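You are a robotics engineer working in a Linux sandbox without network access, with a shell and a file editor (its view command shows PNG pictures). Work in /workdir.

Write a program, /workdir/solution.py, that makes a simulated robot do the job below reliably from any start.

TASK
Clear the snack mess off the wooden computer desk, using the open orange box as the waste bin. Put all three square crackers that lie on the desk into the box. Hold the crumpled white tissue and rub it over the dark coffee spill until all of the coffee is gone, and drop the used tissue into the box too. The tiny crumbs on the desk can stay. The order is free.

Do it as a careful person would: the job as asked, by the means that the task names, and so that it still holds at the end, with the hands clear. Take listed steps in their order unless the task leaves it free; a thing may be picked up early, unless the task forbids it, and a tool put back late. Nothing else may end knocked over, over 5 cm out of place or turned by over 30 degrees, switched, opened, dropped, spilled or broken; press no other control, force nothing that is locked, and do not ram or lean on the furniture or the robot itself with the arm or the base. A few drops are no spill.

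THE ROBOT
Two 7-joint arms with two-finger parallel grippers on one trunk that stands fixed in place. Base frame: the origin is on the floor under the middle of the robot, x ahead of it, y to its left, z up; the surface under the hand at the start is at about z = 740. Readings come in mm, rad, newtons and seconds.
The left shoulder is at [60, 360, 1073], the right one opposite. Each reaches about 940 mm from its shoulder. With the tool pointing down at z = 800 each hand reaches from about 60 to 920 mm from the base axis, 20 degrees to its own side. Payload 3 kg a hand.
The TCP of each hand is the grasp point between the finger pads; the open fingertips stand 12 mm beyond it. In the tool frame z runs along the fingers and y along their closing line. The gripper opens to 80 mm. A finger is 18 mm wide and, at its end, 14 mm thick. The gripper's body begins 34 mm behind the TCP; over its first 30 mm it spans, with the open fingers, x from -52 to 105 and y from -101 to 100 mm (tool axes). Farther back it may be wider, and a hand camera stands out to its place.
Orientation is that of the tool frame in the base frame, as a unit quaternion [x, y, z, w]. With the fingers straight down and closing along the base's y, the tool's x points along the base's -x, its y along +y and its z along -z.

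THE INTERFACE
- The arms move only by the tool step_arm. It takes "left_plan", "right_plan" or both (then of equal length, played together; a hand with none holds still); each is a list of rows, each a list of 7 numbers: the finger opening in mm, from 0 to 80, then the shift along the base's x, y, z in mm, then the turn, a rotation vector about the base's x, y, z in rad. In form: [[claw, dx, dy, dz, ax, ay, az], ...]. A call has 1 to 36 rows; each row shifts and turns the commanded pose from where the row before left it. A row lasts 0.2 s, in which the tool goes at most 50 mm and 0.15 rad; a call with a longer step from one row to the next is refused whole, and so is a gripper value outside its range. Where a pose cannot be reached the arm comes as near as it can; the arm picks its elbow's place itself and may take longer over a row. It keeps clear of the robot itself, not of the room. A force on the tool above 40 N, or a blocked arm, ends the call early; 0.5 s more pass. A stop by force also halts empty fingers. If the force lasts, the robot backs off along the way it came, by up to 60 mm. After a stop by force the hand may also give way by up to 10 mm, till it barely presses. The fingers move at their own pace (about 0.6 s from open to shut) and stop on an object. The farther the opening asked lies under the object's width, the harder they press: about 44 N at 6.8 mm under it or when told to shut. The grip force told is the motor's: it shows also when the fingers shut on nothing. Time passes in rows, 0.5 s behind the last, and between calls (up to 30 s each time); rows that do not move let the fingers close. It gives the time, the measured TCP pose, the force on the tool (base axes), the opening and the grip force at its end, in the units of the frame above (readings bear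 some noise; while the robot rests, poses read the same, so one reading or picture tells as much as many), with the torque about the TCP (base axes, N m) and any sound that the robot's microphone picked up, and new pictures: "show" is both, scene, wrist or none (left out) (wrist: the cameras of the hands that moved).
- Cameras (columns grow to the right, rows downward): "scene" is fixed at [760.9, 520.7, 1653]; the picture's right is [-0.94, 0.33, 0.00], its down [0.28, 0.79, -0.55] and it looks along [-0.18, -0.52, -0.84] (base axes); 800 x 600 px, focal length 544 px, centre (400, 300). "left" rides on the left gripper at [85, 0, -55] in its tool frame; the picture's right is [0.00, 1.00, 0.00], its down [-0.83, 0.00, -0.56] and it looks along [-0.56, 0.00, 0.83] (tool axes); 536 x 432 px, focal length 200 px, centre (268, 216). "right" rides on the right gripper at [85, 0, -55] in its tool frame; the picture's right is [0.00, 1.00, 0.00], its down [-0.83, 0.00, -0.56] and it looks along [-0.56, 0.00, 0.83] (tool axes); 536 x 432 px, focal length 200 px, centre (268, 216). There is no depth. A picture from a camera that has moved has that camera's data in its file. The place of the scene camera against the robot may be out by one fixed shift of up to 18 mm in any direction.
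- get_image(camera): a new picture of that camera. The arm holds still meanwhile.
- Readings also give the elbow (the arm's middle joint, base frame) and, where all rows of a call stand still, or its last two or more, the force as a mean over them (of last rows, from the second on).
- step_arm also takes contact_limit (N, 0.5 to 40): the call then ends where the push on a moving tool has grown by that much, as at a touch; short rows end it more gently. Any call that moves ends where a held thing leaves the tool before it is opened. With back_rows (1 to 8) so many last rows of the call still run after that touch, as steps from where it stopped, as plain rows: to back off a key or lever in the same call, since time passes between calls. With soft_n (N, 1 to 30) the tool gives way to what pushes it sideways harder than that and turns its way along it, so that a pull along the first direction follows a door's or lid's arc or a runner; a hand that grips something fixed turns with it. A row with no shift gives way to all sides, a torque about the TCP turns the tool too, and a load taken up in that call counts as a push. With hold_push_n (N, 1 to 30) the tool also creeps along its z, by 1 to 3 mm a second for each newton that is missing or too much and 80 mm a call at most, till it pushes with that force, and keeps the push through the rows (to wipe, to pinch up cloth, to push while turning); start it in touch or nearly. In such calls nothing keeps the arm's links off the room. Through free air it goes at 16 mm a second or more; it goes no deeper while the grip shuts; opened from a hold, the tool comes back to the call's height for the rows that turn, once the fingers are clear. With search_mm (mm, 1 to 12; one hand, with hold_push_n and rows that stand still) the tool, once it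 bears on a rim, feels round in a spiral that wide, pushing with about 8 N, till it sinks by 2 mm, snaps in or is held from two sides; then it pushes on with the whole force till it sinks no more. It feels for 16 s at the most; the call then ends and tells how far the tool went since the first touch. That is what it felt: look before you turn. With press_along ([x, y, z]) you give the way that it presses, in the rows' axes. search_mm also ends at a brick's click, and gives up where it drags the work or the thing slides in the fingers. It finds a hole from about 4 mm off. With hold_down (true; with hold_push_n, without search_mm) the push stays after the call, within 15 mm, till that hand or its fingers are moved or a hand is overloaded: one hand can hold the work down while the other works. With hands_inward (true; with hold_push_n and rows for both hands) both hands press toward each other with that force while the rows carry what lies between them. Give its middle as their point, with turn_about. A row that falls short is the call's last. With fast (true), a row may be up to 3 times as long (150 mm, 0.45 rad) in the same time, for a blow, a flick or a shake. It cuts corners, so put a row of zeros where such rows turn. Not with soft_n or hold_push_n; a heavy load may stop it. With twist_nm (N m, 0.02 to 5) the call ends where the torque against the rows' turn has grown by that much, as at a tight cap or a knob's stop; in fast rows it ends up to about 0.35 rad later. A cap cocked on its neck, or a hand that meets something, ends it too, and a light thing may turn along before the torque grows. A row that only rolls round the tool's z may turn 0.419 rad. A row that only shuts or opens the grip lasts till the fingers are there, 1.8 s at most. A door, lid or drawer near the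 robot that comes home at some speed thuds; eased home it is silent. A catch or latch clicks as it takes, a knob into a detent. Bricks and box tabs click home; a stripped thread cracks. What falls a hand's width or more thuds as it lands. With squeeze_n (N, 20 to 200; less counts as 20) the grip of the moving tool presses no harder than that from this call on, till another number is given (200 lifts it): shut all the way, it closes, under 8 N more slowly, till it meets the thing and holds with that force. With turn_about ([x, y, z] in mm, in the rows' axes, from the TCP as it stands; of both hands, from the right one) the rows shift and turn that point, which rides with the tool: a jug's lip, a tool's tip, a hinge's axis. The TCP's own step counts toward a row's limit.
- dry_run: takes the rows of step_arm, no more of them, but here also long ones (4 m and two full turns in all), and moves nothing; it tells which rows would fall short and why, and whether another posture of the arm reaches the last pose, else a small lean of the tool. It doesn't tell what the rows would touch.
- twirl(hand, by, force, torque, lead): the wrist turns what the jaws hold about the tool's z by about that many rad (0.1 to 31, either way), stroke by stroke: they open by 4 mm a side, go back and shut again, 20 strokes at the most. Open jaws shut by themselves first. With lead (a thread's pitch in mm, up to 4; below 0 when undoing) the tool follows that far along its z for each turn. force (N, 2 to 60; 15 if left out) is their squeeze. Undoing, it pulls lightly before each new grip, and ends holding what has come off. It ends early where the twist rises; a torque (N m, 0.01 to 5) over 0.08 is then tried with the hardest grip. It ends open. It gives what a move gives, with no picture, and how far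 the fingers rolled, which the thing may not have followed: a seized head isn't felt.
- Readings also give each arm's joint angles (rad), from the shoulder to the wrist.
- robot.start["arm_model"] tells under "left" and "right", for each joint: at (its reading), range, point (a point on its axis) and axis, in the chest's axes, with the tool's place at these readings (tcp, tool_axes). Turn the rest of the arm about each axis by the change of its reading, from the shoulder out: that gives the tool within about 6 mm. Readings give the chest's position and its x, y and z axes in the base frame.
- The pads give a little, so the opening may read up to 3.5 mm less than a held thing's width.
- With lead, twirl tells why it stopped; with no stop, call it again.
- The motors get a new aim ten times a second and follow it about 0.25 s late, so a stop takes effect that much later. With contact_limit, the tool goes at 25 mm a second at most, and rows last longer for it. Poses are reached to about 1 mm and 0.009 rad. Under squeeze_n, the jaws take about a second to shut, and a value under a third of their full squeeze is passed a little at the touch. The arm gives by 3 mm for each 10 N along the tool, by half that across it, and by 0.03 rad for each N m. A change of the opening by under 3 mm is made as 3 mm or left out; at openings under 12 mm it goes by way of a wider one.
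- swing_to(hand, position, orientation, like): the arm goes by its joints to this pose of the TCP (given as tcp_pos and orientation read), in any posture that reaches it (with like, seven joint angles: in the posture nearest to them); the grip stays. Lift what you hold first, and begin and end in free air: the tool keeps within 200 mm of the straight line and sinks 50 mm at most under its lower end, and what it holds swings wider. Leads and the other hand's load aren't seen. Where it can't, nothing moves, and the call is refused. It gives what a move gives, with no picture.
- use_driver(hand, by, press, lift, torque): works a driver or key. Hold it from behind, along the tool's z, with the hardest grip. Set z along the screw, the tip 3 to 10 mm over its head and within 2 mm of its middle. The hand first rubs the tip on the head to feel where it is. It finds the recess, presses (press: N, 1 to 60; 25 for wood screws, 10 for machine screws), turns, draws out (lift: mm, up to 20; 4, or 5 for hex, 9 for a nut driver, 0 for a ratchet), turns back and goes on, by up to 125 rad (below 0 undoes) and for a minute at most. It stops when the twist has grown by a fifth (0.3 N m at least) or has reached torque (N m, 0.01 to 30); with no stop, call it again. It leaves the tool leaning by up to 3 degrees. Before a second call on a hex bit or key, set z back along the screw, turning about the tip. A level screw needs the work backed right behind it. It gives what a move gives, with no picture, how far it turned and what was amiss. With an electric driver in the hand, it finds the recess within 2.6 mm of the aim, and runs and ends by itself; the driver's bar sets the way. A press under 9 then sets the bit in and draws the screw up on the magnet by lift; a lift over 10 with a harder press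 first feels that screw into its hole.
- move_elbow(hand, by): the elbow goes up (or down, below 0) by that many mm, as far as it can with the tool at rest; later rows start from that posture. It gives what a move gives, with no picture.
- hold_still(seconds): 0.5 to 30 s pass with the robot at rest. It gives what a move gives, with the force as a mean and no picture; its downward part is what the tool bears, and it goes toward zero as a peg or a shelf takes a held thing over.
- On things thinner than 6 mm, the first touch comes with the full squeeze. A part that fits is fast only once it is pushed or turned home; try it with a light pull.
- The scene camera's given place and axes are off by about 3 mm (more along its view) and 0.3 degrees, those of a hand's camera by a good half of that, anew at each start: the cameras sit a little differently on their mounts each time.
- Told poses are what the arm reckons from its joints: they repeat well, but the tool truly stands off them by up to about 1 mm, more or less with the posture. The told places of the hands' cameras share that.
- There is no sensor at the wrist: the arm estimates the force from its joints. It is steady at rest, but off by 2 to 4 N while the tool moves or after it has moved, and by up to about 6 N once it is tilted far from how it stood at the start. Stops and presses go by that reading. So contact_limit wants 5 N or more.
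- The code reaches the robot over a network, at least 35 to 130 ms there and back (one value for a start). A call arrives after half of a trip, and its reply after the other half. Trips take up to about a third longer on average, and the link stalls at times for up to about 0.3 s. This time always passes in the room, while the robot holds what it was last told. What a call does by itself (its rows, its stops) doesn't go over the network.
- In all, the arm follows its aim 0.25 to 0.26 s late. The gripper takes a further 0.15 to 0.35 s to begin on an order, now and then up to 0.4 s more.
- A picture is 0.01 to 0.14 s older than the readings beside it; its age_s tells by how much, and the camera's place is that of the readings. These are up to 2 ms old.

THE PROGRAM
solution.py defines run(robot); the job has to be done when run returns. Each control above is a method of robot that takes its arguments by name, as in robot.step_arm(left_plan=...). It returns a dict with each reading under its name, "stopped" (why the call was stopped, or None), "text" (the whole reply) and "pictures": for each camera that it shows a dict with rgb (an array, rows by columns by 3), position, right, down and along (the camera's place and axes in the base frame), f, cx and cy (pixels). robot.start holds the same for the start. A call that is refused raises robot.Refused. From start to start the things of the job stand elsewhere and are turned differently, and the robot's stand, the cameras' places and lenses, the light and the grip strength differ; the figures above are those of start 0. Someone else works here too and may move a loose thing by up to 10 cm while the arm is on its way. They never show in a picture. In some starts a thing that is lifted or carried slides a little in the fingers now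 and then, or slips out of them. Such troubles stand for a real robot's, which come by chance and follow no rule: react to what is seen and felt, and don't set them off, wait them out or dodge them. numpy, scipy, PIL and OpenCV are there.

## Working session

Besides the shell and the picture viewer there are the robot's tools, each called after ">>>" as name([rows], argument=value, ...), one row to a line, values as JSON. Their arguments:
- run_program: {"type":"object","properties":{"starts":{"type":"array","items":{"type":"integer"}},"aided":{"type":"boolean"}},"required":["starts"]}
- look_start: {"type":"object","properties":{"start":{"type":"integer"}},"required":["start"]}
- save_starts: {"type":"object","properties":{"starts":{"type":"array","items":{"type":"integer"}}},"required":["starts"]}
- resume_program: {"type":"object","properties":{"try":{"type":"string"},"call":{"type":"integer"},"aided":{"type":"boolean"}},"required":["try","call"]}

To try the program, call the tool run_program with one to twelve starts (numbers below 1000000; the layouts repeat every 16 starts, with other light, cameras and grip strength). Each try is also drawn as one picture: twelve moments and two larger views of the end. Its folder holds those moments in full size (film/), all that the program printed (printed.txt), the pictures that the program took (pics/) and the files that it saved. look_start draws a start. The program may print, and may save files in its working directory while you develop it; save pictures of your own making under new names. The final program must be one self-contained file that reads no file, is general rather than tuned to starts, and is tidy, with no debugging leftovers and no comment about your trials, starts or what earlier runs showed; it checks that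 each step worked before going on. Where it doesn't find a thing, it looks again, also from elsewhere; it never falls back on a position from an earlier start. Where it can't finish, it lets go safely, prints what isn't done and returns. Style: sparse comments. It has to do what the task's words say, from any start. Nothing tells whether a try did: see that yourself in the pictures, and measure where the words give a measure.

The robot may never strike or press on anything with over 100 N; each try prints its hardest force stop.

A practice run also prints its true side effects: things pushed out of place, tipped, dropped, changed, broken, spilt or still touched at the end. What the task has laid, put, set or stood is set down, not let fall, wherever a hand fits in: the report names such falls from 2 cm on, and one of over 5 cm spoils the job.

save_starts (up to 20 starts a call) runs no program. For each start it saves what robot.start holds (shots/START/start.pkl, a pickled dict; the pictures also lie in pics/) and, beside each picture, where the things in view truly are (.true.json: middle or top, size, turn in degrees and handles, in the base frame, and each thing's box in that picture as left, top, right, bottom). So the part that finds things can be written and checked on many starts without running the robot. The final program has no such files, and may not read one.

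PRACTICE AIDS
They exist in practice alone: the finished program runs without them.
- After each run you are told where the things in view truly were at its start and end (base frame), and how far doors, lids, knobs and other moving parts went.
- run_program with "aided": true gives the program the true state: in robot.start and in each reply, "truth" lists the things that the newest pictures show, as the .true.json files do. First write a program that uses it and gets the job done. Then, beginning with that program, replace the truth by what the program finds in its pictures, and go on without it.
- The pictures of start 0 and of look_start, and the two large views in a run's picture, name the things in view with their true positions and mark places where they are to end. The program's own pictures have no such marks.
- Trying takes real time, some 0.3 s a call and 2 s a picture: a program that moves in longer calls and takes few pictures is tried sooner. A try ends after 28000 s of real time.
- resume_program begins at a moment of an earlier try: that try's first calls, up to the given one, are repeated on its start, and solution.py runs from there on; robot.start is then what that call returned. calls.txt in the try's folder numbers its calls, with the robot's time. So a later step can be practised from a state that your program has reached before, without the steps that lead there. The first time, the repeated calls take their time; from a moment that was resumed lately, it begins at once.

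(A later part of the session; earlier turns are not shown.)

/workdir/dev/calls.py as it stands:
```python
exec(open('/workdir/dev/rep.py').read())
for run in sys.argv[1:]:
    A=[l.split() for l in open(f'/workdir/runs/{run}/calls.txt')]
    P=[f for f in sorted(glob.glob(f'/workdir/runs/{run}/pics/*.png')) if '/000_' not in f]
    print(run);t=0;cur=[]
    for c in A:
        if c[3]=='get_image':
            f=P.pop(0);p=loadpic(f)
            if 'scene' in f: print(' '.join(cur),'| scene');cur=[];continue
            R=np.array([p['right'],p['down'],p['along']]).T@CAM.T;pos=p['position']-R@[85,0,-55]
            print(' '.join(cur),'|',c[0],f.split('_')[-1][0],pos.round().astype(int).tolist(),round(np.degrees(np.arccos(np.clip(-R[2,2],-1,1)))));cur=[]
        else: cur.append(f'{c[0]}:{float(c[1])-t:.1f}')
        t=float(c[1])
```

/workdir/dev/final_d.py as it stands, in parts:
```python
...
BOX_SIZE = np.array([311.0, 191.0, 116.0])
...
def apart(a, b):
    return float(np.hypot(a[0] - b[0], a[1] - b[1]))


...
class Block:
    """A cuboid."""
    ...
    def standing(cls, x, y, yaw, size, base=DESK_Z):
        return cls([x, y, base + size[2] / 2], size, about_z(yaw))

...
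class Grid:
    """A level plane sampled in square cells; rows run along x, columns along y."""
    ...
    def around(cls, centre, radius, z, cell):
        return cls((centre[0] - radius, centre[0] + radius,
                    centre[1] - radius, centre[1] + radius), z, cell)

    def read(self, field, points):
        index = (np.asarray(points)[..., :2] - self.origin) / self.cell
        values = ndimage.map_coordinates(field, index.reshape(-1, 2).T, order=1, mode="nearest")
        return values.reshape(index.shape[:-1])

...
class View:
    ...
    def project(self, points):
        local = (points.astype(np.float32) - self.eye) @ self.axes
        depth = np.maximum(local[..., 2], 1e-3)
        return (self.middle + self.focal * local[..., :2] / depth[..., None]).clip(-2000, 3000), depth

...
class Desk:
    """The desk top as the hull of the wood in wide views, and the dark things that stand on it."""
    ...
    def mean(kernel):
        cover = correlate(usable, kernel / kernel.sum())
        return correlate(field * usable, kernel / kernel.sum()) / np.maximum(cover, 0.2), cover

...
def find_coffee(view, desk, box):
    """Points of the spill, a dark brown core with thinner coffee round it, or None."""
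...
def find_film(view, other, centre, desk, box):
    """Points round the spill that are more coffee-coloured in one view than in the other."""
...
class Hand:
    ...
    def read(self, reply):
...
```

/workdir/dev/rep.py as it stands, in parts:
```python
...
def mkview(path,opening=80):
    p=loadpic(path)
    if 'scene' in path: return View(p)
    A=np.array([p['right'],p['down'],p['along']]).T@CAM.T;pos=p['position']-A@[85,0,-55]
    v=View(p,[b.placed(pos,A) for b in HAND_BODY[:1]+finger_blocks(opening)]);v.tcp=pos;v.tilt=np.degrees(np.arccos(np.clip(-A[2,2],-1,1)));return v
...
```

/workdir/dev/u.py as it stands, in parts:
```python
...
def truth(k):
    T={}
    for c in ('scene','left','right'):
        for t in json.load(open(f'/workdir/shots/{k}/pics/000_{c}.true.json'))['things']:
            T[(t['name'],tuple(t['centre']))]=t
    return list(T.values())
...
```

>>> run_program(starts=[236,237,238,239,240,241,242,243,244,245,246,247])

```text
start 236: the program ran to its end; ended at 403 s after 182 calls; force stops 0; side effects: none; picture: runs/041_start236/film.png
truly, at the start (base frame, mm): cracker middle [845.0, 75.0, 744.0], turned 93.0 degrees; shoe box middle [772.0, -297.0, 798.0], turned 7.0 degrees; cracker middle [631.0, -81.0, 744.0], turned -16.0 degrees; cracker middle [624.0, 40.0, 744.0], turned 163.0 degrees; crumpled tissue middle [716.0, 282.0, 745.0], its own corners [[599.0, 251.0, 742.0], [775.0, 178.0, 741.0], [835.0, 314.0, 740.0], [656.0, 386.0, 747.0]], 98% lying open
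truly, at the end (base frame, mm): cracker middle [734.0, -276.0, 748.0], turned -173.0 degrees; shoe box middle [772.0, -297.0, 798.0], turned 7.0 degrees; cracker middle [811.0, -318.0, 748.0], turned 96.0 degrees; crumpled tissue middle [730.0, -326.0, 762.0], its own corners [[649.0, -339.0, 750.0], [723.0, -386.0, 744.0], [796.0, -300.0, 758.0], [757.0, -264.0, 794.0]], 39% lying open; white laptop lid middle [745.0, -540.0, 754.0], turned to -0.0 degrees (shut 0.0, open 110.0); white laptop middle [750.0, -540.0, 745.0], turned 180.0 degrees
truly, parts that move: white laptop lid turns from 0 (shut) to 110 (open) degrees: -0 at the start, -0 to -0 on the way, -0 at the end; monitor power key slides from 0 (shut) to 2 (open) mm: -0 at the start, -0 to -0 on the way, -0 at the end; black laptop power key slides from 0 (shut) to 2 (open) mm: -0 at the start, -0 to -0 on the way, -0 at the end; black laptop lid turns from 0 (shut) to 110 (open) degrees: 94 at the start, 94 to 94 on the way, 94 at the end
Trying again: the cracker is not where it was.

start 237: the program ran to its end; ended at 369 s after 163 calls; force stops 0; side effects: none; picture: runs/041_start237/film.png
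truly, at the start (base frame, mm): cracker middle [656.0, 13.0, 744.0], turned 15.0 degrees; shoe box middle [755.0, -200.0, 798.0], turned 0.0 degrees; cracker middle [777.0, 39.0, 744.0], turned 41.0 degrees; cracker middle [867.0, 175.0, 744.0], turned -65.0 degrees; crumpled tissue middle [716.0, 332.0, 745.0], its own corners [[599.0, 301.0, 742.0], [775.0, 228.0, 741.0], [835.0, 364.0, 740.0], [656.0, 436.0, 747.0]], 98% lying open
truly, at the end (base frame, mm): cracker middle [718.0, -172.0, 748.0], turned 0.0 degrees; shoe box middle [755.0, -200.0, 798.0], turned 0.0 degrees; cracker middle [790.0, -179.0, 748.0], turned 90.0 degrees; crumpled tissue middle [708.0, -226.0, 763.0], its own corners [[627.0, -220.0, 756.0], [708.0, -252.0, 790.0], [760.0, -223.0, 773.0], [756.0, -191.0, 795.0]], 29% lying open; white laptop lid middle [745.0, -490.0, 754.0], turned to -0.0 degrees (shut 0.0, open 110.0); white laptop middle [750.0, -490.0, 745.0], turned 180.0 degrees
truly, parts that move: white laptop lid turns from 0 (shut) to 110 (open) degrees: -0 at the start, -0 to -0 on the way, -0 at the end; monitor power key slides from 0 (shut) to 2 (open) mm: -0 at the start, -0 to -0 on the way, -0 at the end; black laptop lid turns from 0 (shut) to 110 (open) degrees: 94 at the start, 94 to 94 on the way, 94 at the end; black laptop power key slides from 0 (shut) to 2 (open) mm: -0 at the start, -0 to -0 on the way, -0 at the end

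start 238: the program ran to its end; ended at 358 s after 163 calls; force stops 0; side effects: none; picture: runs/041_start238/film.png
truly, at the start (base frame, mm): cracker middle [655.0, 91.0, 744.0], turned 169.0 degrees; shoe box middle [795.0, -207.0, 798.0], turned -83.0 degrees; cracker middle [620.0, -33.0, 744.0], turned -144.0 degrees; cracker middle [854.0, 230.0, 744.0], turned -162.0 degrees; crumpled tissue middle [716.0, 332.0, 745.0], its own corners [[599.0, 301.0, 742.0], [775.0, 228.0, 741.0], [835.0, 364.0, 740.0], [656.0, 436.0, 747.0]], 98% lying open
truly, at the end (base frame, mm): cracker middle [825.0, -241.0, 748.0], turned -173.0 degrees; shoe box middle [795.0, -207.0, 798.0], turned -83.0 degrees; cracker middle [814.0, -170.0, 748.0], turned -83.0 degrees; cracker middle [774.0, -248.0, 748.0], turned 7.0 degrees; crumpled tissue middle [828.0, -241.0, 764.0], its own corners [[801.0, -173.0, 777.0], [797.0, -243.0, 800.0], [859.0, -276.0, 753.0], [849.0, -266.0, 812.0]], 25% lying open; white laptop lid middle [745.0, -490.0, 754.0], turned to -0.0 degrees (shut 0.0, open 110.0); white laptop middle [750.0, -490.0, 745.0], turned 180.0 degrees
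truly, parts that move: monitor power key slides from 0 (shut) to 2 (open) mm: -0 at the start, -0 to -0 on the way, -0 at the end; white laptop lid turns from 0 (shut) to 110 (open) degrees: -0 at the start, -0 to -0 on the way, -0 at the end; black laptop lid turns from 0 (shut) to 110 (open) degrees: 94 at the start, 94 to 94 on the way, 94 at the end; black laptop power key slides from 0 (shut) to 2 (open) mm: -0 at the start, -0 to -0 on the way, -0 at the end

start 239: the program ran to its end; ended at 423 s after 203 calls; force stops 0; side effects: none; picture: runs/041_start239/film.png
truly, at the start (base frame, mm): cracker middle [865.0, 20.0, 744.0], turned 41.0 degrees; shoe box middle [801.0, -223.0, 798.0], turned 92.0 degrees; cracker middle [778.0, -21.0, 744.0], turned 179.0 degrees; cracker middle [880.0, 134.0, 744.0], turned 63.0 degrees; crumpled tissue middle [716.0, 282.0, 745.0], its own corners [[599.0, 251.0, 742.0], [775.0, 178.0, 741.0], [835.0, 314.0, 740.0], [656.0, 386.0, 747.0]], 98% lying open
truly, at the end (base frame, mm): cracker middle [788.0, -205.0, 748.0], turned -180.0 degrees; shoe box middle [801.0, -223.0, 798.0], turned 92.0 degrees; cracker middle [773.0, -259.0, 748.0], turned -89.0 degrees; cracker middle [827.0, -260.0, 748.0], turned 91.0 degrees; crumpled tissue middle [828.0, -260.0, 761.0], its own corners [[792.0, -186.0, 760.0], [765.0, -279.0, 797.0], [876.0, -326.0, 748.0], [893.0, -255.0, 788.0]], 40% lying open; white laptop lid middle [745.0, -540.0, 754.0], turned to -0.0 degrees (shut 0.0, open 110.0); white laptop middle [750.0, -540.0, 745.0], turned 180.0 degrees
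truly, parts that move: white laptop lid turns from 0 (shut) to 110 (open) degrees: -0 at the start, -0 to -0 on the way, -0 at the end; monitor power key slides from 0 (shut) to 2 (open) mm: -0 at the start, -0 to -0 on the way, -0 at the end; black laptop power key slides from 0 (shut) to 2 (open) mm: -0 at the start, -0 to -0 on the way, -0 at the end; black laptop lid turns from 0 (shut) to 110 (open) degrees: 94 at the start, 94 to 94 on the way, 94 at the end
Trying again: the right hand lost what it held.

start 240: the program ran to its end; ended at 387 s after 179 calls; force stops 0; side effects: none; picture: runs/041_start240/film.png
truly, at the start (base frame, mm): cracker middle [724.0, 36.0, 744.0], turned 141.0 degrees; shoe box middle [744.0, -210.0, 798.0], turned 5.0 degrees; cracker middle [810.0, 91.0, 744.0], turned -141.0 degrees; cracker middle [861.0, 253.0, 744.0], turned 98.0 degrees; crumpled tissue middle [716.0, 382.0, 745.0], its own corners [[599.0, 351.0, 742.0], [775.0, 278.0, 741.0], [835.0, 414.0, 740.0], [656.0, 486.0, 747.0]], 98% lying open
truly, at the end (base frame, mm): cracker middle [711.0, -237.0, 748.0], turned 96.0 degrees; shoe box middle [744.0, -210.0, 798.0], turned 5.0 degrees; cracker middle [777.0, -181.0, 748.0], turned -175.0 degrees; crumpled tissue middle [701.0, -187.0, 764.0], its own corners [[633.0, -198.0, 775.0], [694.0, -225.0, 766.0], [755.0, -149.0, 747.0], [659.0, -127.0, 794.0]], 33% lying open; white laptop lid middle [745.0, -440.0, 754.0], turned to -0.0 degrees (shut 0.0, open 110.0); white laptop middle [750.0, -440.0, 745.0], turned 180.0 degrees
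truly, parts that move: white laptop lid turns from 0 (shut) to 110 (open) degrees: -0 at the start, -0 to -0 on the way, -0 at the end; monitor power key slides from 0 (shut) to 2 (open) mm: -0 at the start, -0 to -0 on the way, -0 at the end; black laptop lid turns from 0 (shut) to 110 (open) degrees: 94 at the start, 94 to 94 on the way, 94 at the end; black laptop power key slides from 0 (shut) to 2 (open) mm: -0 at the start, -0 to -0 on the way, -0 at the end

start 241: the program ran to its end; ended at 456 s after 226 calls; force stops 0; side effects: none; picture: runs/041_start241/film.png
truly, at the start (base frame, mm): cracker middle [690.0, -15.0, 744.0], turned -113.0 degrees; shoe box middle [782.0, -165.0, 798.0], turned 1.0 degrees; cracker middle [825.0, 25.0, 744.0], turned -47.0 degrees; cracker middle [888.0, 119.0, 744.0], turned 80.0 degrees; crumpled tissue middle [766.0, 332.0, 745.0], its own corners [[649.0, 301.0, 742.0], [825.0, 228.0, 741.0], [885.0, 364.0, 740.0], [706.0, 436.0, 747.0]], 98% lying open
truly, at the end (base frame, mm): cracker middle [747.0, -196.0, 748.0], turned 91.0 degrees; shoe box middle [782.0, -165.0, 798.0], turned 1.0 degrees; cracker middle [747.0, -140.0, 748.0], turned 1.0 degrees; cracker middle [819.0, -191.0, 748.0], turned 1.0 degrees; crumpled tissue middle [757.0, -207.0, 761.0], its own corners [[734.0, -220.0, 764.0], [725.0, -232.0, 758.0], [807.0, -246.0, 762.0], [773.0, -156.0, 770.0]], 22% lying open; white laptop lid middle [795.0, -490.0, 754.0], turned to -0.0 degrees (shut 0.0, open 110.0); white laptop middle [800.0, -490.0, 745.0], turned 180.0 degrees
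truly, parts that move: monitor power key slides from 0 (shut) to 2 (open) mm: -0 at the start, -0 to -0 on the way, -0 at the end; white laptop lid turns from 0 (shut) to 110 (open) degrees: -0 at the start, -0 to -0 on the way, -0 at the end; black laptop lid turns from 0 (shut) to 110 (open) degrees: 94 at the start, 94 to 94 on the way, 94 at the end; black laptop power key slides from 0 (shut) to 2 (open) mm: -0 at the start, -0 to -0 on the way, -0 at the end
Trying again: the cracker is not where it was.
Trying again: the spill cannot be reached.

start 242: the program ran to its end; ended at 362 s after 173 calls; force stops 0; side effects: none; picture: runs/041_start242/film.png
truly, at the start (base frame, mm): cracker middle [664.0, -44.0, 744.0], turned 141.0 degrees; shoe box middle [818.0, -298.0, 798.0], turned 173.0 degrees; cracker middle [837.0, 140.0, 744.0], turned -7.0 degrees; cracker middle [664.0, 159.0, 744.0], turned -175.0 degrees; crumpled tissue middle [716.0, 282.0, 745.0], its own corners [[599.0, 251.0, 742.0], [775.0, 178.0, 741.0], [835.0, 314.0, 740.0], [656.0, 386.0, 747.0]], 98% lying open
truly, at the end (base frame, mm): shoe box middle [818.0, -298.0, 798.0], turned 173.0 degrees; cracker middle [786.0, -268.0, 757.0], turned 83.0 degrees; crumpled tissue middle [781.0, -320.0, 766.0], its own corners [[714.0, -262.0, 775.0], [755.0, -383.0, 796.0], [828.0, -323.0, 744.0], [838.0, -290.0, 778.0]], 32% lying open; white laptop lid middle [745.0, -540.0, 754.0], turned to -0.0 degrees (shut 0.0, open 110.0); white laptop middle [750.0, -540.0, 745.0], turned 180.0 degrees
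truly, parts that move: white laptop lid turns from 0 (shut) to 110 (open) degrees: -0 at the start, -0 to -0 on the way, -0 at the end; monitor power key slides from 0 (shut) to 2 (open) mm: -0 at the start, -0 to -0 on the way, -0 at the end; black laptop lid turns from 0 (shut) to 110 (open) degrees: 94 at the start, 94 to 94 on the way, 94 at the end; black laptop power key slides from 0 (shut) to 2 (open) mm: -0 at the start, -0 to -0 on the way, -0 at the end
Trying again: the cracker is not where it was.

start 243: the program ran to its end; ended at 429 s after 216 calls; force stops 0; side effects: none; picture: runs/041_start243/film.png
truly, at the start (base frame, mm): cracker middle [623.0, -31.0, 744.0], turned -56.0 degrees; shoe box middle [814.0, -212.0, 798.0], turned 87.0 degrees; cracker middle [793.0, 28.0, 744.0], turned 131.0 degrees; cracker middle [858.0, 122.0, 744.0], turned -86.0 degrees; crumpled tissue middle [716.0, 332.0, 745.0], its own corners [[599.0, 301.0, 742.0], [775.0, 228.0, 741.0], [835.0, 364.0, 740.0], [656.0, 436.0, 747.0]], 98% lying open
truly, at the end (base frame, mm): shoe box middle [814.0, -212.0, 798.0], turned 87.0 degrees; cracker middle [840.0, -250.0, 748.0], turned 177.0 degrees; cracker middle [787.0, -176.0, 748.0], turned 87.0 degrees; crumpled tissue middle [796.0, -251.0, 767.0], its own corners [[814.0, -322.0, 746.0], [821.0, -246.0, 816.0], [759.0, -212.0, 747.0], [756.0, -236.0, 805.0]], 31% lying open; white laptop lid middle [745.0, -490.0, 754.0], turned to -0.0 degrees (shut 0.0, open 110.0); white laptop middle [750.0, -490.0, 745.0], turned 180.0 degrees
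truly, parts that move: monitor power key slides from 0 (shut) to 2 (open) mm: -0 at the start, -0 to -0 on the way, -0 at the end; white laptop lid turns from 0 (shut) to 110 (open) degrees: -0 at the start, -0 to -0 on the way, -0 at the end; black laptop power key slides from 0 (shut) to 2 (open) mm: -0 at the start, -0 to -0 on the way, -0 at the end; black laptop lid turns from 0 (shut) to 110 (open) degrees: 94 at the start, 94 to 94 on the way, 94 at the end

start 244: the program ran to its end; ended at 360 s after 171 calls; force stops 0; side effects: none; picture: runs/041_start244/film.png
truly, at the start (base frame, mm): cracker middle [633.0, -83.0, 744.0], turned 119.0 degrees; shoe box middle [755.0, -250.0, 798.0], turned 0.0 degrees; cracker middle [643.0, 1.0, 744.0], turned 131.0 degrees; cracker middle [733.0, -61.0, 744.0], turned 69.0 degrees; crumpled tissue middle [716.0, 282.0, 745.0], its own corners [[599.0, 251.0, 742.0], [775.0, 178.0, 741.0], [835.0, 314.0, 740.0], [656.0, 386.0, 747.0]], 98% lying open
truly, at the end (base frame, mm): cracker middle [719.0, -274.0, 748.0], turned 90.0 degrees; shoe box middle [755.0, -251.0, 798.0], turned 0.0 degrees; cracker middle [718.0, -228.0, 748.0], turned 90.0 degrees; cracker middle [790.0, -225.0, 748.0], turned 90.0 degrees; crumpled tissue middle [715.0, -290.0, 761.0], its own corners [[641.0, -259.0, 748.0], [690.0, -343.0, 790.0], [773.0, -263.0, 752.0], [741.0, -263.0, 795.0]], 32% lying open; white laptop lid middle [745.0, -540.0, 754.0], turned to -0.0 degrees (shut 0.0, open 110.0); white laptop middle [750.0, -540.0, 745.0], turned 180.0 degrees
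truly, parts that move: white laptop lid turns from 0 (shut) to 110 (open) degrees: -0 at the start, -0 to -0 on the way, -0 at the end; monitor power key slides from 0 (shut) to 2 (open) mm: -0 at the start, -0 to -0 on the way, -0 at the end; black laptop power key slides from 0 (shut) to 2 (open) mm: -0 at the start, -0 to -0 on the way, -0 at the end; black laptop lid turns from 0 (shut) to 110 (open) degrees: 94 at the start, 94 to 94 on the way, 94 at the end
Trying again: the cracker is not where it was.
Trying again: the right hand lost what it held.

start 245: the program ran to its end; ended at 363 s after 171 calls; force stops 0; side effects: none; picture: runs/041_start245/film.png
truly, at the start (base frame, mm): cracker middle [722.0, 87.0, 744.0], turned -164.0 degrees; shoe box middle [755.0, -150.0, 798.0], turned 0.0 degrees; cracker middle [635.0, 115.0, 744.0], turned -46.0 degrees; cracker middle [783.0, 16.0, 744.0], turned -156.0 degrees; crumpled tissue middle [716.0, 382.0, 745.0], its own corners [[599.0, 351.0, 742.0], [775.0, 278.0, 741.0], [835.0, 414.0, 740.0], [656.0, 486.0, 747.0]], 98% lying open; white laptop lid middle [745.0, -440.0, 754.0], turned to -0.0 degrees (shut 0.0, open 110.0)
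truly, at the end (base frame, mm): cracker middle [793.0, -128.0, 748.0], turned -91.0 degrees; shoe box middle [755.0, -150.0, 798.0], turned 0.0 degrees; cracker middle [720.0, -125.0, 748.0], turned 0.0 degrees; crumpled tissue middle [710.0, -119.0, 771.0], its own corners [[639.0, -152.0, 778.0], [702.0, -173.0, 790.0], [765.0, -90.0, 764.0], [736.0, -58.0, 804.0]], 33% lying open; white laptop lid middle [745.0, -440.0, 754.0], turned to -0.0 degrees (shut 0.0, open 110.0); white laptop middle [750.0, -440.0, 745.0], turned 180.0 degrees
truly, parts that move: white laptop lid turns from 0 (shut) to 110 (open) degrees: -0 at the start, -0 to -0 on the way, -0 at the end; monitor power key slides from 0 (shut) to 2 (open) mm: -0 at the start, -0 to -0 on the way, -0 at the end; black laptop power key slides from 0 (shut) to 2 (open) mm: -0 at the start, -0 to -0 on the way, -0 at the end; black laptop lid turns from 0 (shut) to 110 (open) degrees: 94 at the start, 94 to 94 on the way, 94 at the end

start 246: the program ran to its end; ended at 379 s after 183 calls; force stops 0; side effects: none; picture: runs/041_start246/film.png
truly, at the start (base frame, mm): cracker middle [870.0, 186.0, 744.0], turned 77.0 degrees; shoe box middle [755.0, -150.0, 798.0], turned 0.0 degrees; cracker middle [765.0, 29.0, 744.0], turned -73.0 degrees; cracker middle [627.0, 138.0, 744.0], turned 128.0 degrees; crumpled tissue middle [716.0, 382.0, 745.0], its own corners [[599.0, 351.0, 742.0], [775.0, 278.0, 741.0], [835.0, 414.0, 740.0], [656.0, 486.0, 747.0]], 98% lying open
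truly, at the end (base frame, mm): cracker middle [719.0, -125.0, 757.0], turned -180.0 degrees; shoe box middle [755.0, -150.0, 798.0], turned 0.0 degrees; cracker middle [792.0, -122.0, 748.0], turned -90.0 degrees; cracker middle [720.0, -125.0, 748.0], turned -180.0 degrees; crumpled tissue middle [718.0, -114.0, 772.0], its own corners [[792.0, -98.0, 762.0], [735.0, -83.0, 811.0], [671.0, -162.0, 754.0], [712.0, -129.0, 809.0]], 30% lying open; white laptop lid middle [745.0, -440.0, 754.0], turned to -0.0 degrees (shut 0.0, open 110.0); white laptop middle [750.0, -440.0, 745.0], turned 180.0 degrees
truly, parts that move: monitor power key slides from 0 (shut) to 2 (open) mm: -0 at the start, -0 to -0 on the way, -0 at the end; white laptop lid turns from 0 (shut) to 110 (open) degrees: -0 at the start, -0 to -0 on the way, -0 at the end; black laptop power key slides from 0 (shut) to 2 (open) mm: -0 at the start, -0 to -0 on the way, -0 at the end; black laptop lid turns from 0 (shut) to 110 (open) degrees: 94 at the start, 94 to 94 on the way, 94 at the end

start 247: the program ran to its end; ended at 356 s after 166 calls; force stops 0; side effects: none; picture: runs/041_start247/film.png
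truly, at the start (base frame, mm): cracker middle [660.0, 16.0, 744.0], turned 4.0 degrees; shoe box middle [736.0, -196.0, 798.0], turned -4.0 degrees; cracker middle [738.0, 18.0, 744.0], turned 64.0 degrees; cracker middle [837.0, 206.0, 744.0], turned -126.0 degrees; crumpled tissue middle [716.0, 332.0, 745.0], its own corners [[599.0, 301.0, 742.0], [775.0, 228.0, 741.0], [835.0, 364.0, 740.0], [656.0, 436.0, 747.0]], 98% lying open
truly, at the end (base frame, mm): cracker middle [704.0, -162.0, 748.0], turned -5.0 degrees; shoe box middle [736.0, -196.0, 798.0], turned -4.0 degrees; crumpled tissue middle [767.0, -166.0, 771.0], its own corners [[708.0, -220.0, 785.0], [782.0, -196.0, 815.0], [795.0, -112.0, 752.0], [770.0, -111.0, 811.0]], 31% lying open; white laptop lid middle [745.0, -490.0, 754.0], turned to -0.0 degrees (shut 0.0, open 110.0); white laptop middle [750.0, -490.0, 745.0], turned 180.0 degrees
truly, parts that move: white laptop lid turns from 0 (shut) to 110 (open) degrees: -0 at the start, -0 to -0 on the way, -0 at the end; monitor power key slides from 0 (shut) to 2 (open) mm: -0 at the start, -0 to -0 on the way, -0 at the end; black laptop lid turns from 0 (shut) to 110 (open) degrees: 94 at the start, 94 to 94 on the way, 94 at the end; black laptop power key slides from 0 (shut) to 2 (open) mm: -0 at the start, -0 to -0 on the way, -0 at the end
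```

```bash
cd /workdir && cat dev/ends2.py; python3 dev/ends2.py $(ls runs | grep 041_ | head -6) && cp /tmp/a.png /tmp/a1.png; python3 dev/ends2.py $(ls runs | grep 041_ | tail -6) && cp /tmp/a.png /tmp/a2.png; python3 dev/calls.py 041_start241 | tail -130
```

```text
# logger-free runs: box before the tissue, box at the end, spill before, spill after
exec(open('/workdir/dev/rep.py').read())
rows=[]
for run in sys.argv[1:]:
    k=int(run.split('start')[1])%16;b=[t for t in truth(k) if 'box' in t['name']][0]
    box=Block.standing(*b['centre'][:2],np.radians(b['yaw']),BOX_SIZE)
    R=[(f,mkview(f,66)) for f in sorted(glob.glob(f'/workdir/runs/{run}/pics/*_right.png'))[1:]]
    w=sorted(glob.glob(f'/workdir/runs/{run}/pics/*_left.png'))[1]
    desk=Desk([mkview(w)]+[mkview(f'/workdir/runs/{run}/pics/000_{c}.png') for c in('left','right')],box)
    c=find_coffee(mkview(w),desk,box).mean(0)
    sp=[i for i,(f,v) in enumerate(R) if abs(v.tilt-11.46)<1 and abs(v.tcp[2]-TRAVEL_Z)<6]
    over=[i for i,(f,v) in enumerate(R) if i>sp[-1] and apart(v.tcp,box.centre)<110 and v.tcp[2]>970]
    row=[]
    for i in (over[0],over[-1]):
        f,v=R[i];g=Grid.around(box.centre,170,750,340/220);px,_=v.project(g.points)
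        row.append(cv2.convertScaleAbs(cv2.remap(cv2.imread(f),px,None,cv2.INTER_LINEAR),alpha=1.6))
    g=Grid.around(c,110,740,1)
    for i in (sp[1],sp[-1]):
        f,v=R[i];px,_=v.project(g.points)
        row.append(cv2.convertScaleAbs(cv2.remap(cv2.imread(f),px,None,cv2.INTER_LINEAR),alpha=1.2))
    cv2.putText(row[0],run.split('start')[1],(4,20),0,0.7,(0,0,255),2)
    rows.append(np.hstack(row));print(run,'passes',len(sp)-2)
while len(rows)%2: rows.append(rows[0]*0)
cv2.imwrite('/tmp/a.png',np.vstack([np.hstack(rows[i:i+2]) for i in range(0,len(rows),2)]))
041_start236 passes 3
041_start237 passes 3
041_start238 passes 3
041_start239 passes 3
041_start240 passes 3
041_start241 passes 3
041_start242 passes 3
041_start243 passes 3
041_start244 passes 3
041_start245 passes 3
041_start246 passes 3
041_start247 passes 3
041_start241
1:1.5 2:3.0 | 3 r [780, -162, 991] 0
4:3.2 5:1.8 | 6 l [669, 219, 1020] 0
7:4.3 | 8 l [821, 26, 894] 25
9:2.2 | 10 l [824, 25, 804] 25
11:1.5 | 12 l [824, 23, 769] 25
13:5.2 14:0.8 15:2.4 16:0.8 17:1.5 18:4.1 19:0.8 20:1.3 21:1.4 | 22 l [691, 80, 895] 25
23:3.5 24:3.0 | 25 r [689, 81, 897] 0
26:2.1 | 27 r [690, 82, 804] 0
28:1.7 | 29 r [691, 82, 770] 0
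30:5.5 31:0.7 32:2.4 33:1.6 34:2.0 | 35 r [783, -164, 990] 0
36:1.9 37:1.2 38:9.6 39:0.8 40:1.5 41:1.2 42:1.4 43:1.3 | 44 r [783, -166, 992] 1
45:3.7 46:3.8 | 47 l [692, -7, 895] 15
48:2.1 | 49 l [693, -8, 804] 15
50:1.6 | 51 l [692, -9, 769] 15
52:5.1 53:0.8 54:2.4 55:0.8 56:1.7 57:5.1 58:0.8 59:0.7 60:1.4 61:1.4 | 62 l [691, 50, 894] 15
63:4.6 64:2.7 | 65 r [688, 45, 896] 10
66:2.2 | 67 r [687, 45, 804] 10
68:1.7 | 69 r [688, 44, 771] 10
70:5.5 71:0.8 72:2.3 73:1.6 74:1.7 | 75 r [783, -164, 992] 0
76:5.6 77:1.2 78:9.5 79:0.7 80:1.4 81:1.4 82:1.1 | 83 r [783, -166, 991] 1
84:3.4 85:6.4 | 86 l [885, 120, 896] 35
87:2.0 | 88 l [884, 119, 804] 35
89:1.6 | 90 l [887, 118, 768] 35
91:5.1 92:0.8 93:2.3 94:1.0 95:2.1 96:4.3 97:0.8 98:1.4 99:1.5 | 100 l [691, 65, 895] 35
101:7.1 102:3.1 | 103 r [691, 66, 897] 0
104:2.0 | 105 r [692, 67, 807] 0
106:1.6 | 107 r [692, 66, 769] 0
108:5.5 109:0.7 110:2.2 111:1.5 112:2.7 | 113 r [783, -164, 991] 1
114:1.3 115:1.2 116:9.1 117:0.7 118:0.8 119:1.3 120:1.4 121:1.2 | 122 r [784, -165, 990] 1
123:3.5 124:2.5 | 125 l [800, 140, 895] 0
126:2.0 127:2.7 128:3.0 | 129 r [784, -165, 992] 0
130:3.3 131:2.0 | 132 l [765, 330, 925] 1
133:1.6 | 134 l [764, 331, 784] 0
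135:4.9 136:0.7 137:1.9 138:1.2 139:5.7 140:1.7 141:1.2 142:3.2 | 143 r [742, 108, 897] 11
 | 144 r [742, 108, 895] 11
145:3.2 146:2.2 147:1.3 148:4.4 149:0.7 150:1.9 151:7.7 152:3.6 153:1.7 154:2.2 155:3.2 | 156 r [742, 109, 898] 11
157:1.3 158:1.3 159:5.3 160:1.7 161:1.6 162:3.2 163:1.5 | 164 l [670, 220, 1019] 0
165:2.3 | 166 l [768, 334, 925] 0
167:1.6 | 168 l [761, 380, 925] 0
169:1.6 | 170 l [761, 381, 784] 0
171:4.8 172:1.2 173:1.7 174:1.6 175:1.7 176:1.3 177:3.9 178:0.8 179:1.9 180:7.8 181:5.1 182:1.5 183:2.0 184:3.2 | 185 r [743, 110, 895] 11
186:3.3 187:2.1 188:1.3 189:3.7 190:0.8 191:2.1 192:7.8 193:7.7 194:1.0 195:1.5 196:2.4 197:3.1 | 198 r [741, 111, 895] 11
199:2.7 | 200 r [784, -167, 991] 1
201:3.3 202:2.4 203:1.4 204:1.8 205:1.6 | 206 l [721, 51, 925] 0
207:2.8 208:2.8 | 209 r [705, 20, 926] 0
210:1.6 | 211 r [705, 19, 786] 1
212:4.5 213:1.2 214:5.8 215:1.5 216:1.2 217:1.5 | 218 r [783, -165, 991] 0
219:1.1 220:1.2 221:8.5 222:1.7 223:1.8 224:1.1 | 225 r [784, -166, 991] 0
```

View /workdir/runs/041_start241/film.png

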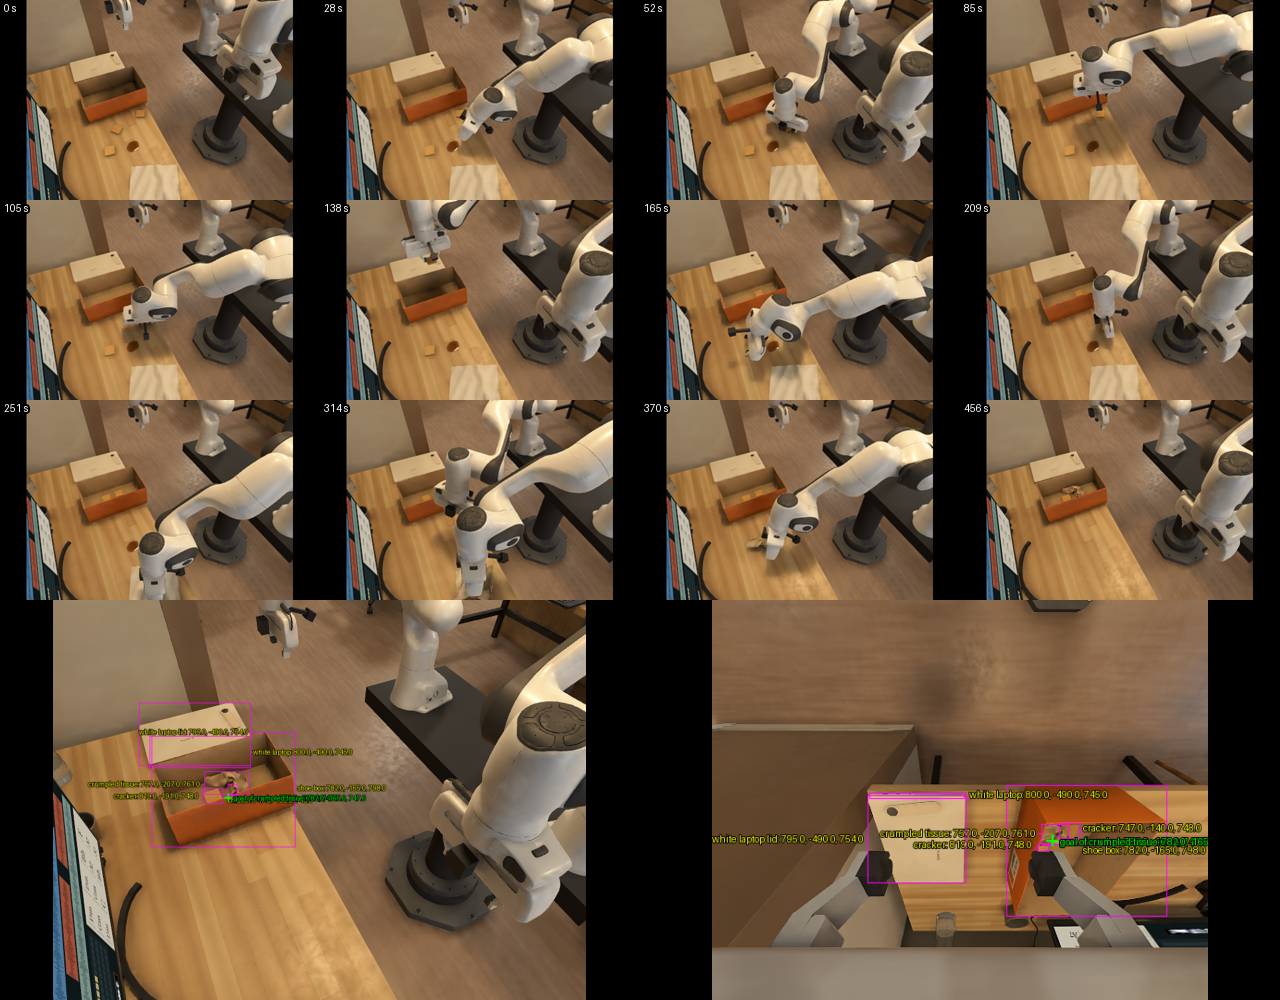

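View /tmp/a1.png

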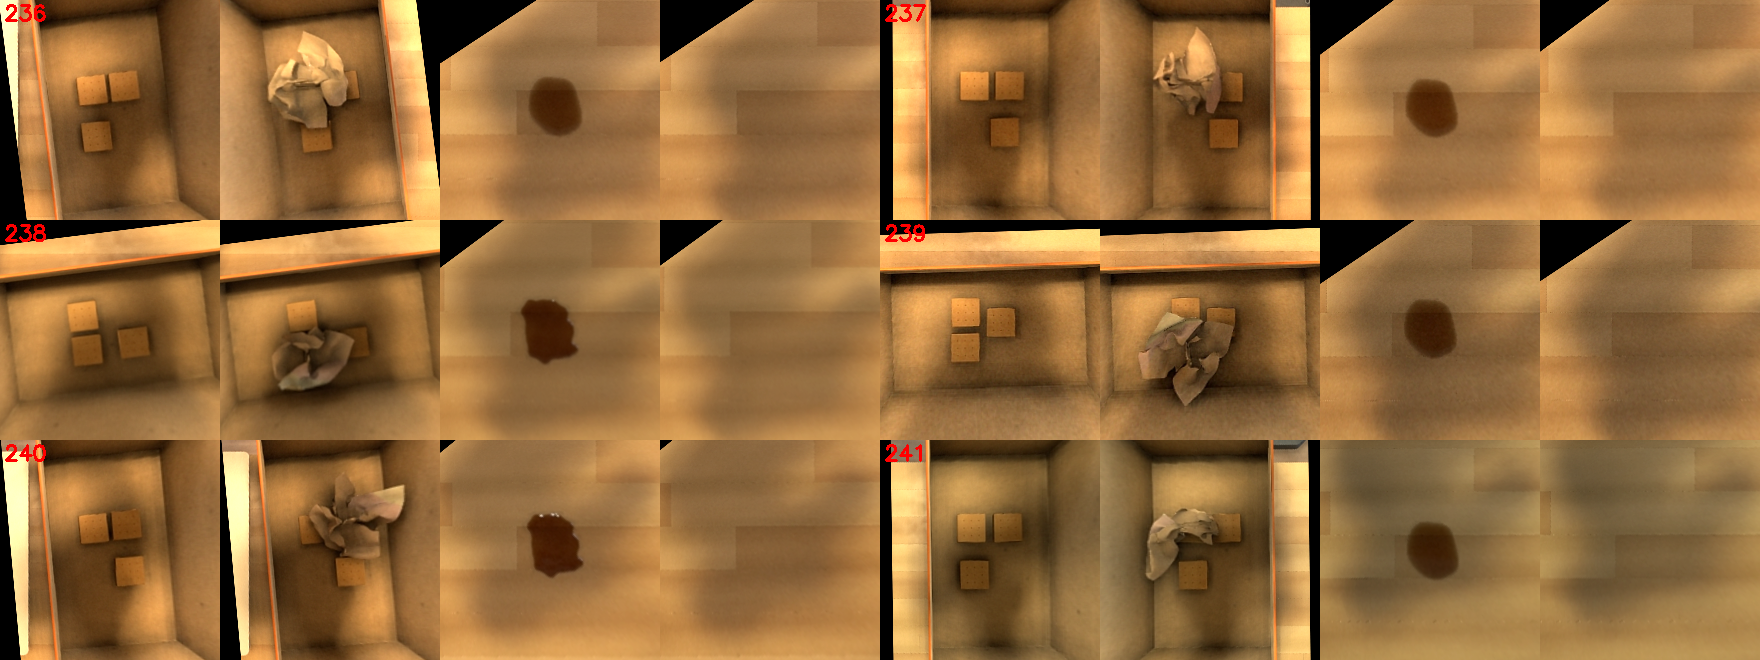

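View /tmp/a2.png

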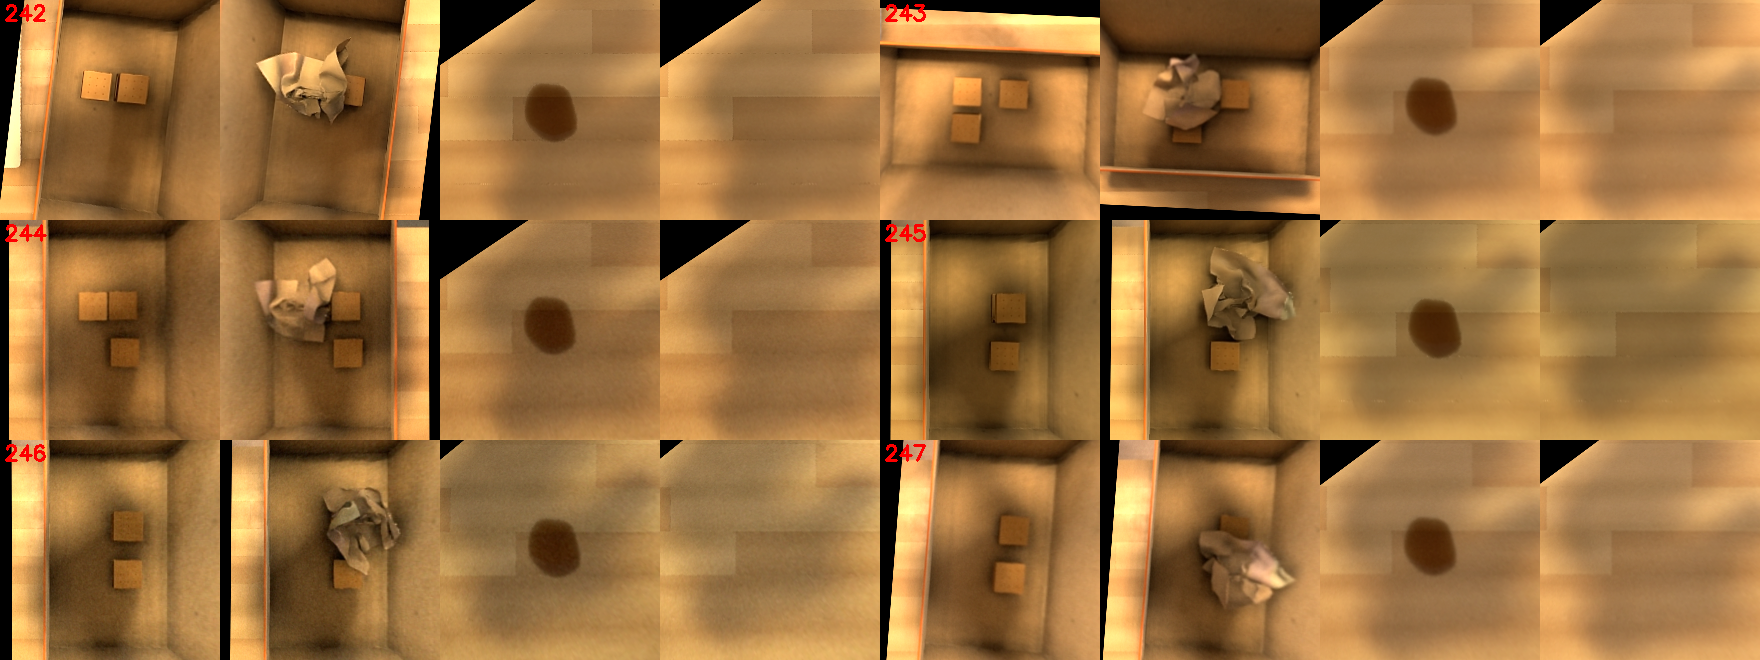

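```bash
cd /workdir && cat dev/rep.py; ls runs/041_start241/pics | grep -v json | tr '\n' ' '; ls runs/041_start241/film
```

```text
import sys,re,glob,ast;sys.path.insert(0,'/workdir/dev')
from u import *
from mont import mont
exec(open('/workdir/dev/p1_geom.py').read()+open('/workdir/dev/p2_see.py').read())
np.set_printoptions(precision=2,suppress=True,linewidth=200)
CAM=np.array([[0,1,0],[-.8266,0,-.5628],[-.5628,0,.8266]]).T
def mkview(path,opening=80):
    p=loadpic(path)
    if 'scene' in path: return View(p)
    A=np.array([p['right'],p['down'],p['along']]).T@CAM.T;pos=p['position']-A@[85,0,-55]
    v=View(p,[b.placed(pos,A) for b in HAND_BODY[:1]+finger_blocks(opening)]);v.tcp=pos;v.tilt=np.degrees(np.arccos(np.clip(-A[2,2],-1,1)));return v
def shots(run):
    files={c:[f for f in sorted(glob.glob(f'/workdir/runs/{run}/pics/*_{c}.png')) if '/000_' not in f] for c in('left','right','scene')}
    op={'left':80,'right':80,'scene':0};out=[]
    for l in open(f'/workdir/runs/{run}/log.txt'):
        m=re.match(r'\d+ t\S+ ([LR]) \[.*?\] o (\S+)',l)
        if m:op['left' if m[1]=='L' else 'right']=float(m[2])
        m=re.match(r'(\d+) get_image (\w+) (\S*)',l)
        if m and files[m[2]]:out.append(dict(n=int(m[1]),cam=m[2],who=m[3],path=files[m[2]].pop(0),op=op[m[2]],truth=[]))
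        if 'TRUTH' in l:out[-1]['truth']=ast.literal_eval(l.split('TRUTH')[1].strip())
    return out
def setting(run):
    k=int(run.split('start')[1])%16;b=[t for t in truth(k) if 'box' in t['name']][0]
    box=Block.standing(*b['centre'][:2],np.radians(b['yaw']),BOX_SIZE)
    S=shots(run);w=[s for s in S if 'wide_views' in s['who']][0]
    return S,box,Desk([mkview(w['path'])]+[mkview(f'/workdir/runs/{run}/pics/000_{c}.png') for c in('left','right')],box)
def grey(x,g,o=128): return cv2.cvtColor(np.clip(x*g+o,0,255).astype('u1'),cv2.COLOR_GRAY2BGR)
000_left.png 000_right.png 000_scene.png 003_right.png 007_left.png 010_left.png 012_left.png 014_left.png 027_left.png 031_right.png 033_right.png 035_right.png 043_right.png 054_right.png 058_left.png 060_left.png 062_left.png 076_left.png 080_right.png 082_right.png 085_right.png 092_right.png 102_right.png 106_left.png 109_left.png 111_left.png 123_left.png 127_right.png 129_right.png 131_right.png 138_right.png 148_right.png 151_left.png 156_right.png 159_left.png 162_left.png 172_right.png 173_right.png 187_right.png 196_left.png 198_left.png 200_left.png 202_left.png 219_right.png 234_right.png 236_right.png 243_left.png 246_right.png 248_right.png 256_right.png 263_right.png 00_0s.png
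01_28s.png
02_52s.png
03_85s.png
04_105s.png
05_138s.png
06_165s.png
07_209s.png
08_251s.png
09_314s.png
10_370s.png
11_456s.png
```

```bash
cd /workdir && cat > /tmp/c1.py <<'EOF'
exec(open('/workdir/dev/rep.py').read())
rows=[]
for run in ['041_start242','041_start245','041_start246','041_start247']:
    k=int(run.split('start')[1])%16;b=[t for t in truth(k) if 'box' in t['name']][0]
    box=Block.standing(*b['centre'][:2],np.radians(b['yaw']),BOX_SIZE)
    R=[(f,mkview(f,66)) for f in sorted(glob.glob(f'/workdir/runs/{run}/pics/*_right.png'))[1:]]
    over=[(f,v) for f,v in R if apart(v.tcp,box.centre)<110 and v.tcp[2]>970]
    row=[]
    for f,v in over[:9]:
        g=Grid.around(box.centre,80,750,160/190);px,_=v.project(g.points)
        row.append(cv2.convertScaleAbs(cv2.remap(cv2.imread(f),px,None,cv2.INTER_CUBIC),alpha=2.0))
    while len(row)<9: row.append(row[0]*0)
    cv2.putText(row[0],run.split('start')[1],(4,20),0,0.7,(0,0,255),2)
    rows.append(np.hstack(row))
ends=[cv2.resize(cv2.imread(sorted(glob.glob(f'/workdir/runs/041_start{s}/film/*.png'))[-1])[150:600,0:500],(427,384)) for s in (242,245,246,247)]
e=np.hstack(ends);e=np.pad(e,((0,0),(0,rows[0].shape[1]-e.shape[1]),(0,0)))
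cv2.imwrite('/tmp/b.png',np.vstack(rows+[e]))
# 241 film
run='041_start241';k=241%16;b=[t for t in truth(k) if 'box' in t['name']][0]
box=Block.standing(*b['centre'][:2],np.radians(b['yaw']),BOX_SIZE)
w=sorted(glob.glob(f'/workdir/runs/{run}/pics/*_left.png'))[1]
desk=Desk([mkview(w)]+[mkview(f'/workdir/runs/{run}/pics/000_{c}.png') for c in('left','right')],box)
P=lambda n:f'/workdir/runs/{run}/pics/{n}_right.png'
V=[mkview(P(n),54) for n in(173,187,219,234)]
cof=find_coffee(V[0],desk,box);c=cof.mean(0);print(cof.min(0),cof.max(0),desk.front)
row=[];row2=[]
for n,v in zip((173,187,219,234),V):
    g=Grid.around(c,110,740,0.6);px,_=v.project(g.points)
    im=cv2.convertScaleAbs(cv2.remap(cv2.imread(P(n)),px,None,cv2.INTER_LINEAR),alpha=1.4)
    f=find_film(v,V[0],c,desk,box);print(n,len(f),f.min(0) if len(f) else '',f.max(0) if len(f) else '')
    row.append(im.copy())
    for p in f:
        i=((p-g.origin)/g.cell).astype(int);im[i[0],i[1]]=(255,0,0)
    row2.append(im)
cv2.imwrite('/tmp/c.png',np.vstack([np.hstack(row),np.hstack(row2)]))
EOF
python3 /tmp/c1.py
```

```text
[762. 116.] [814. 164.] 616.0
173 0  
187 943 [742.37  79.37] [848.87 157.37]
219 0  
234 0  
```

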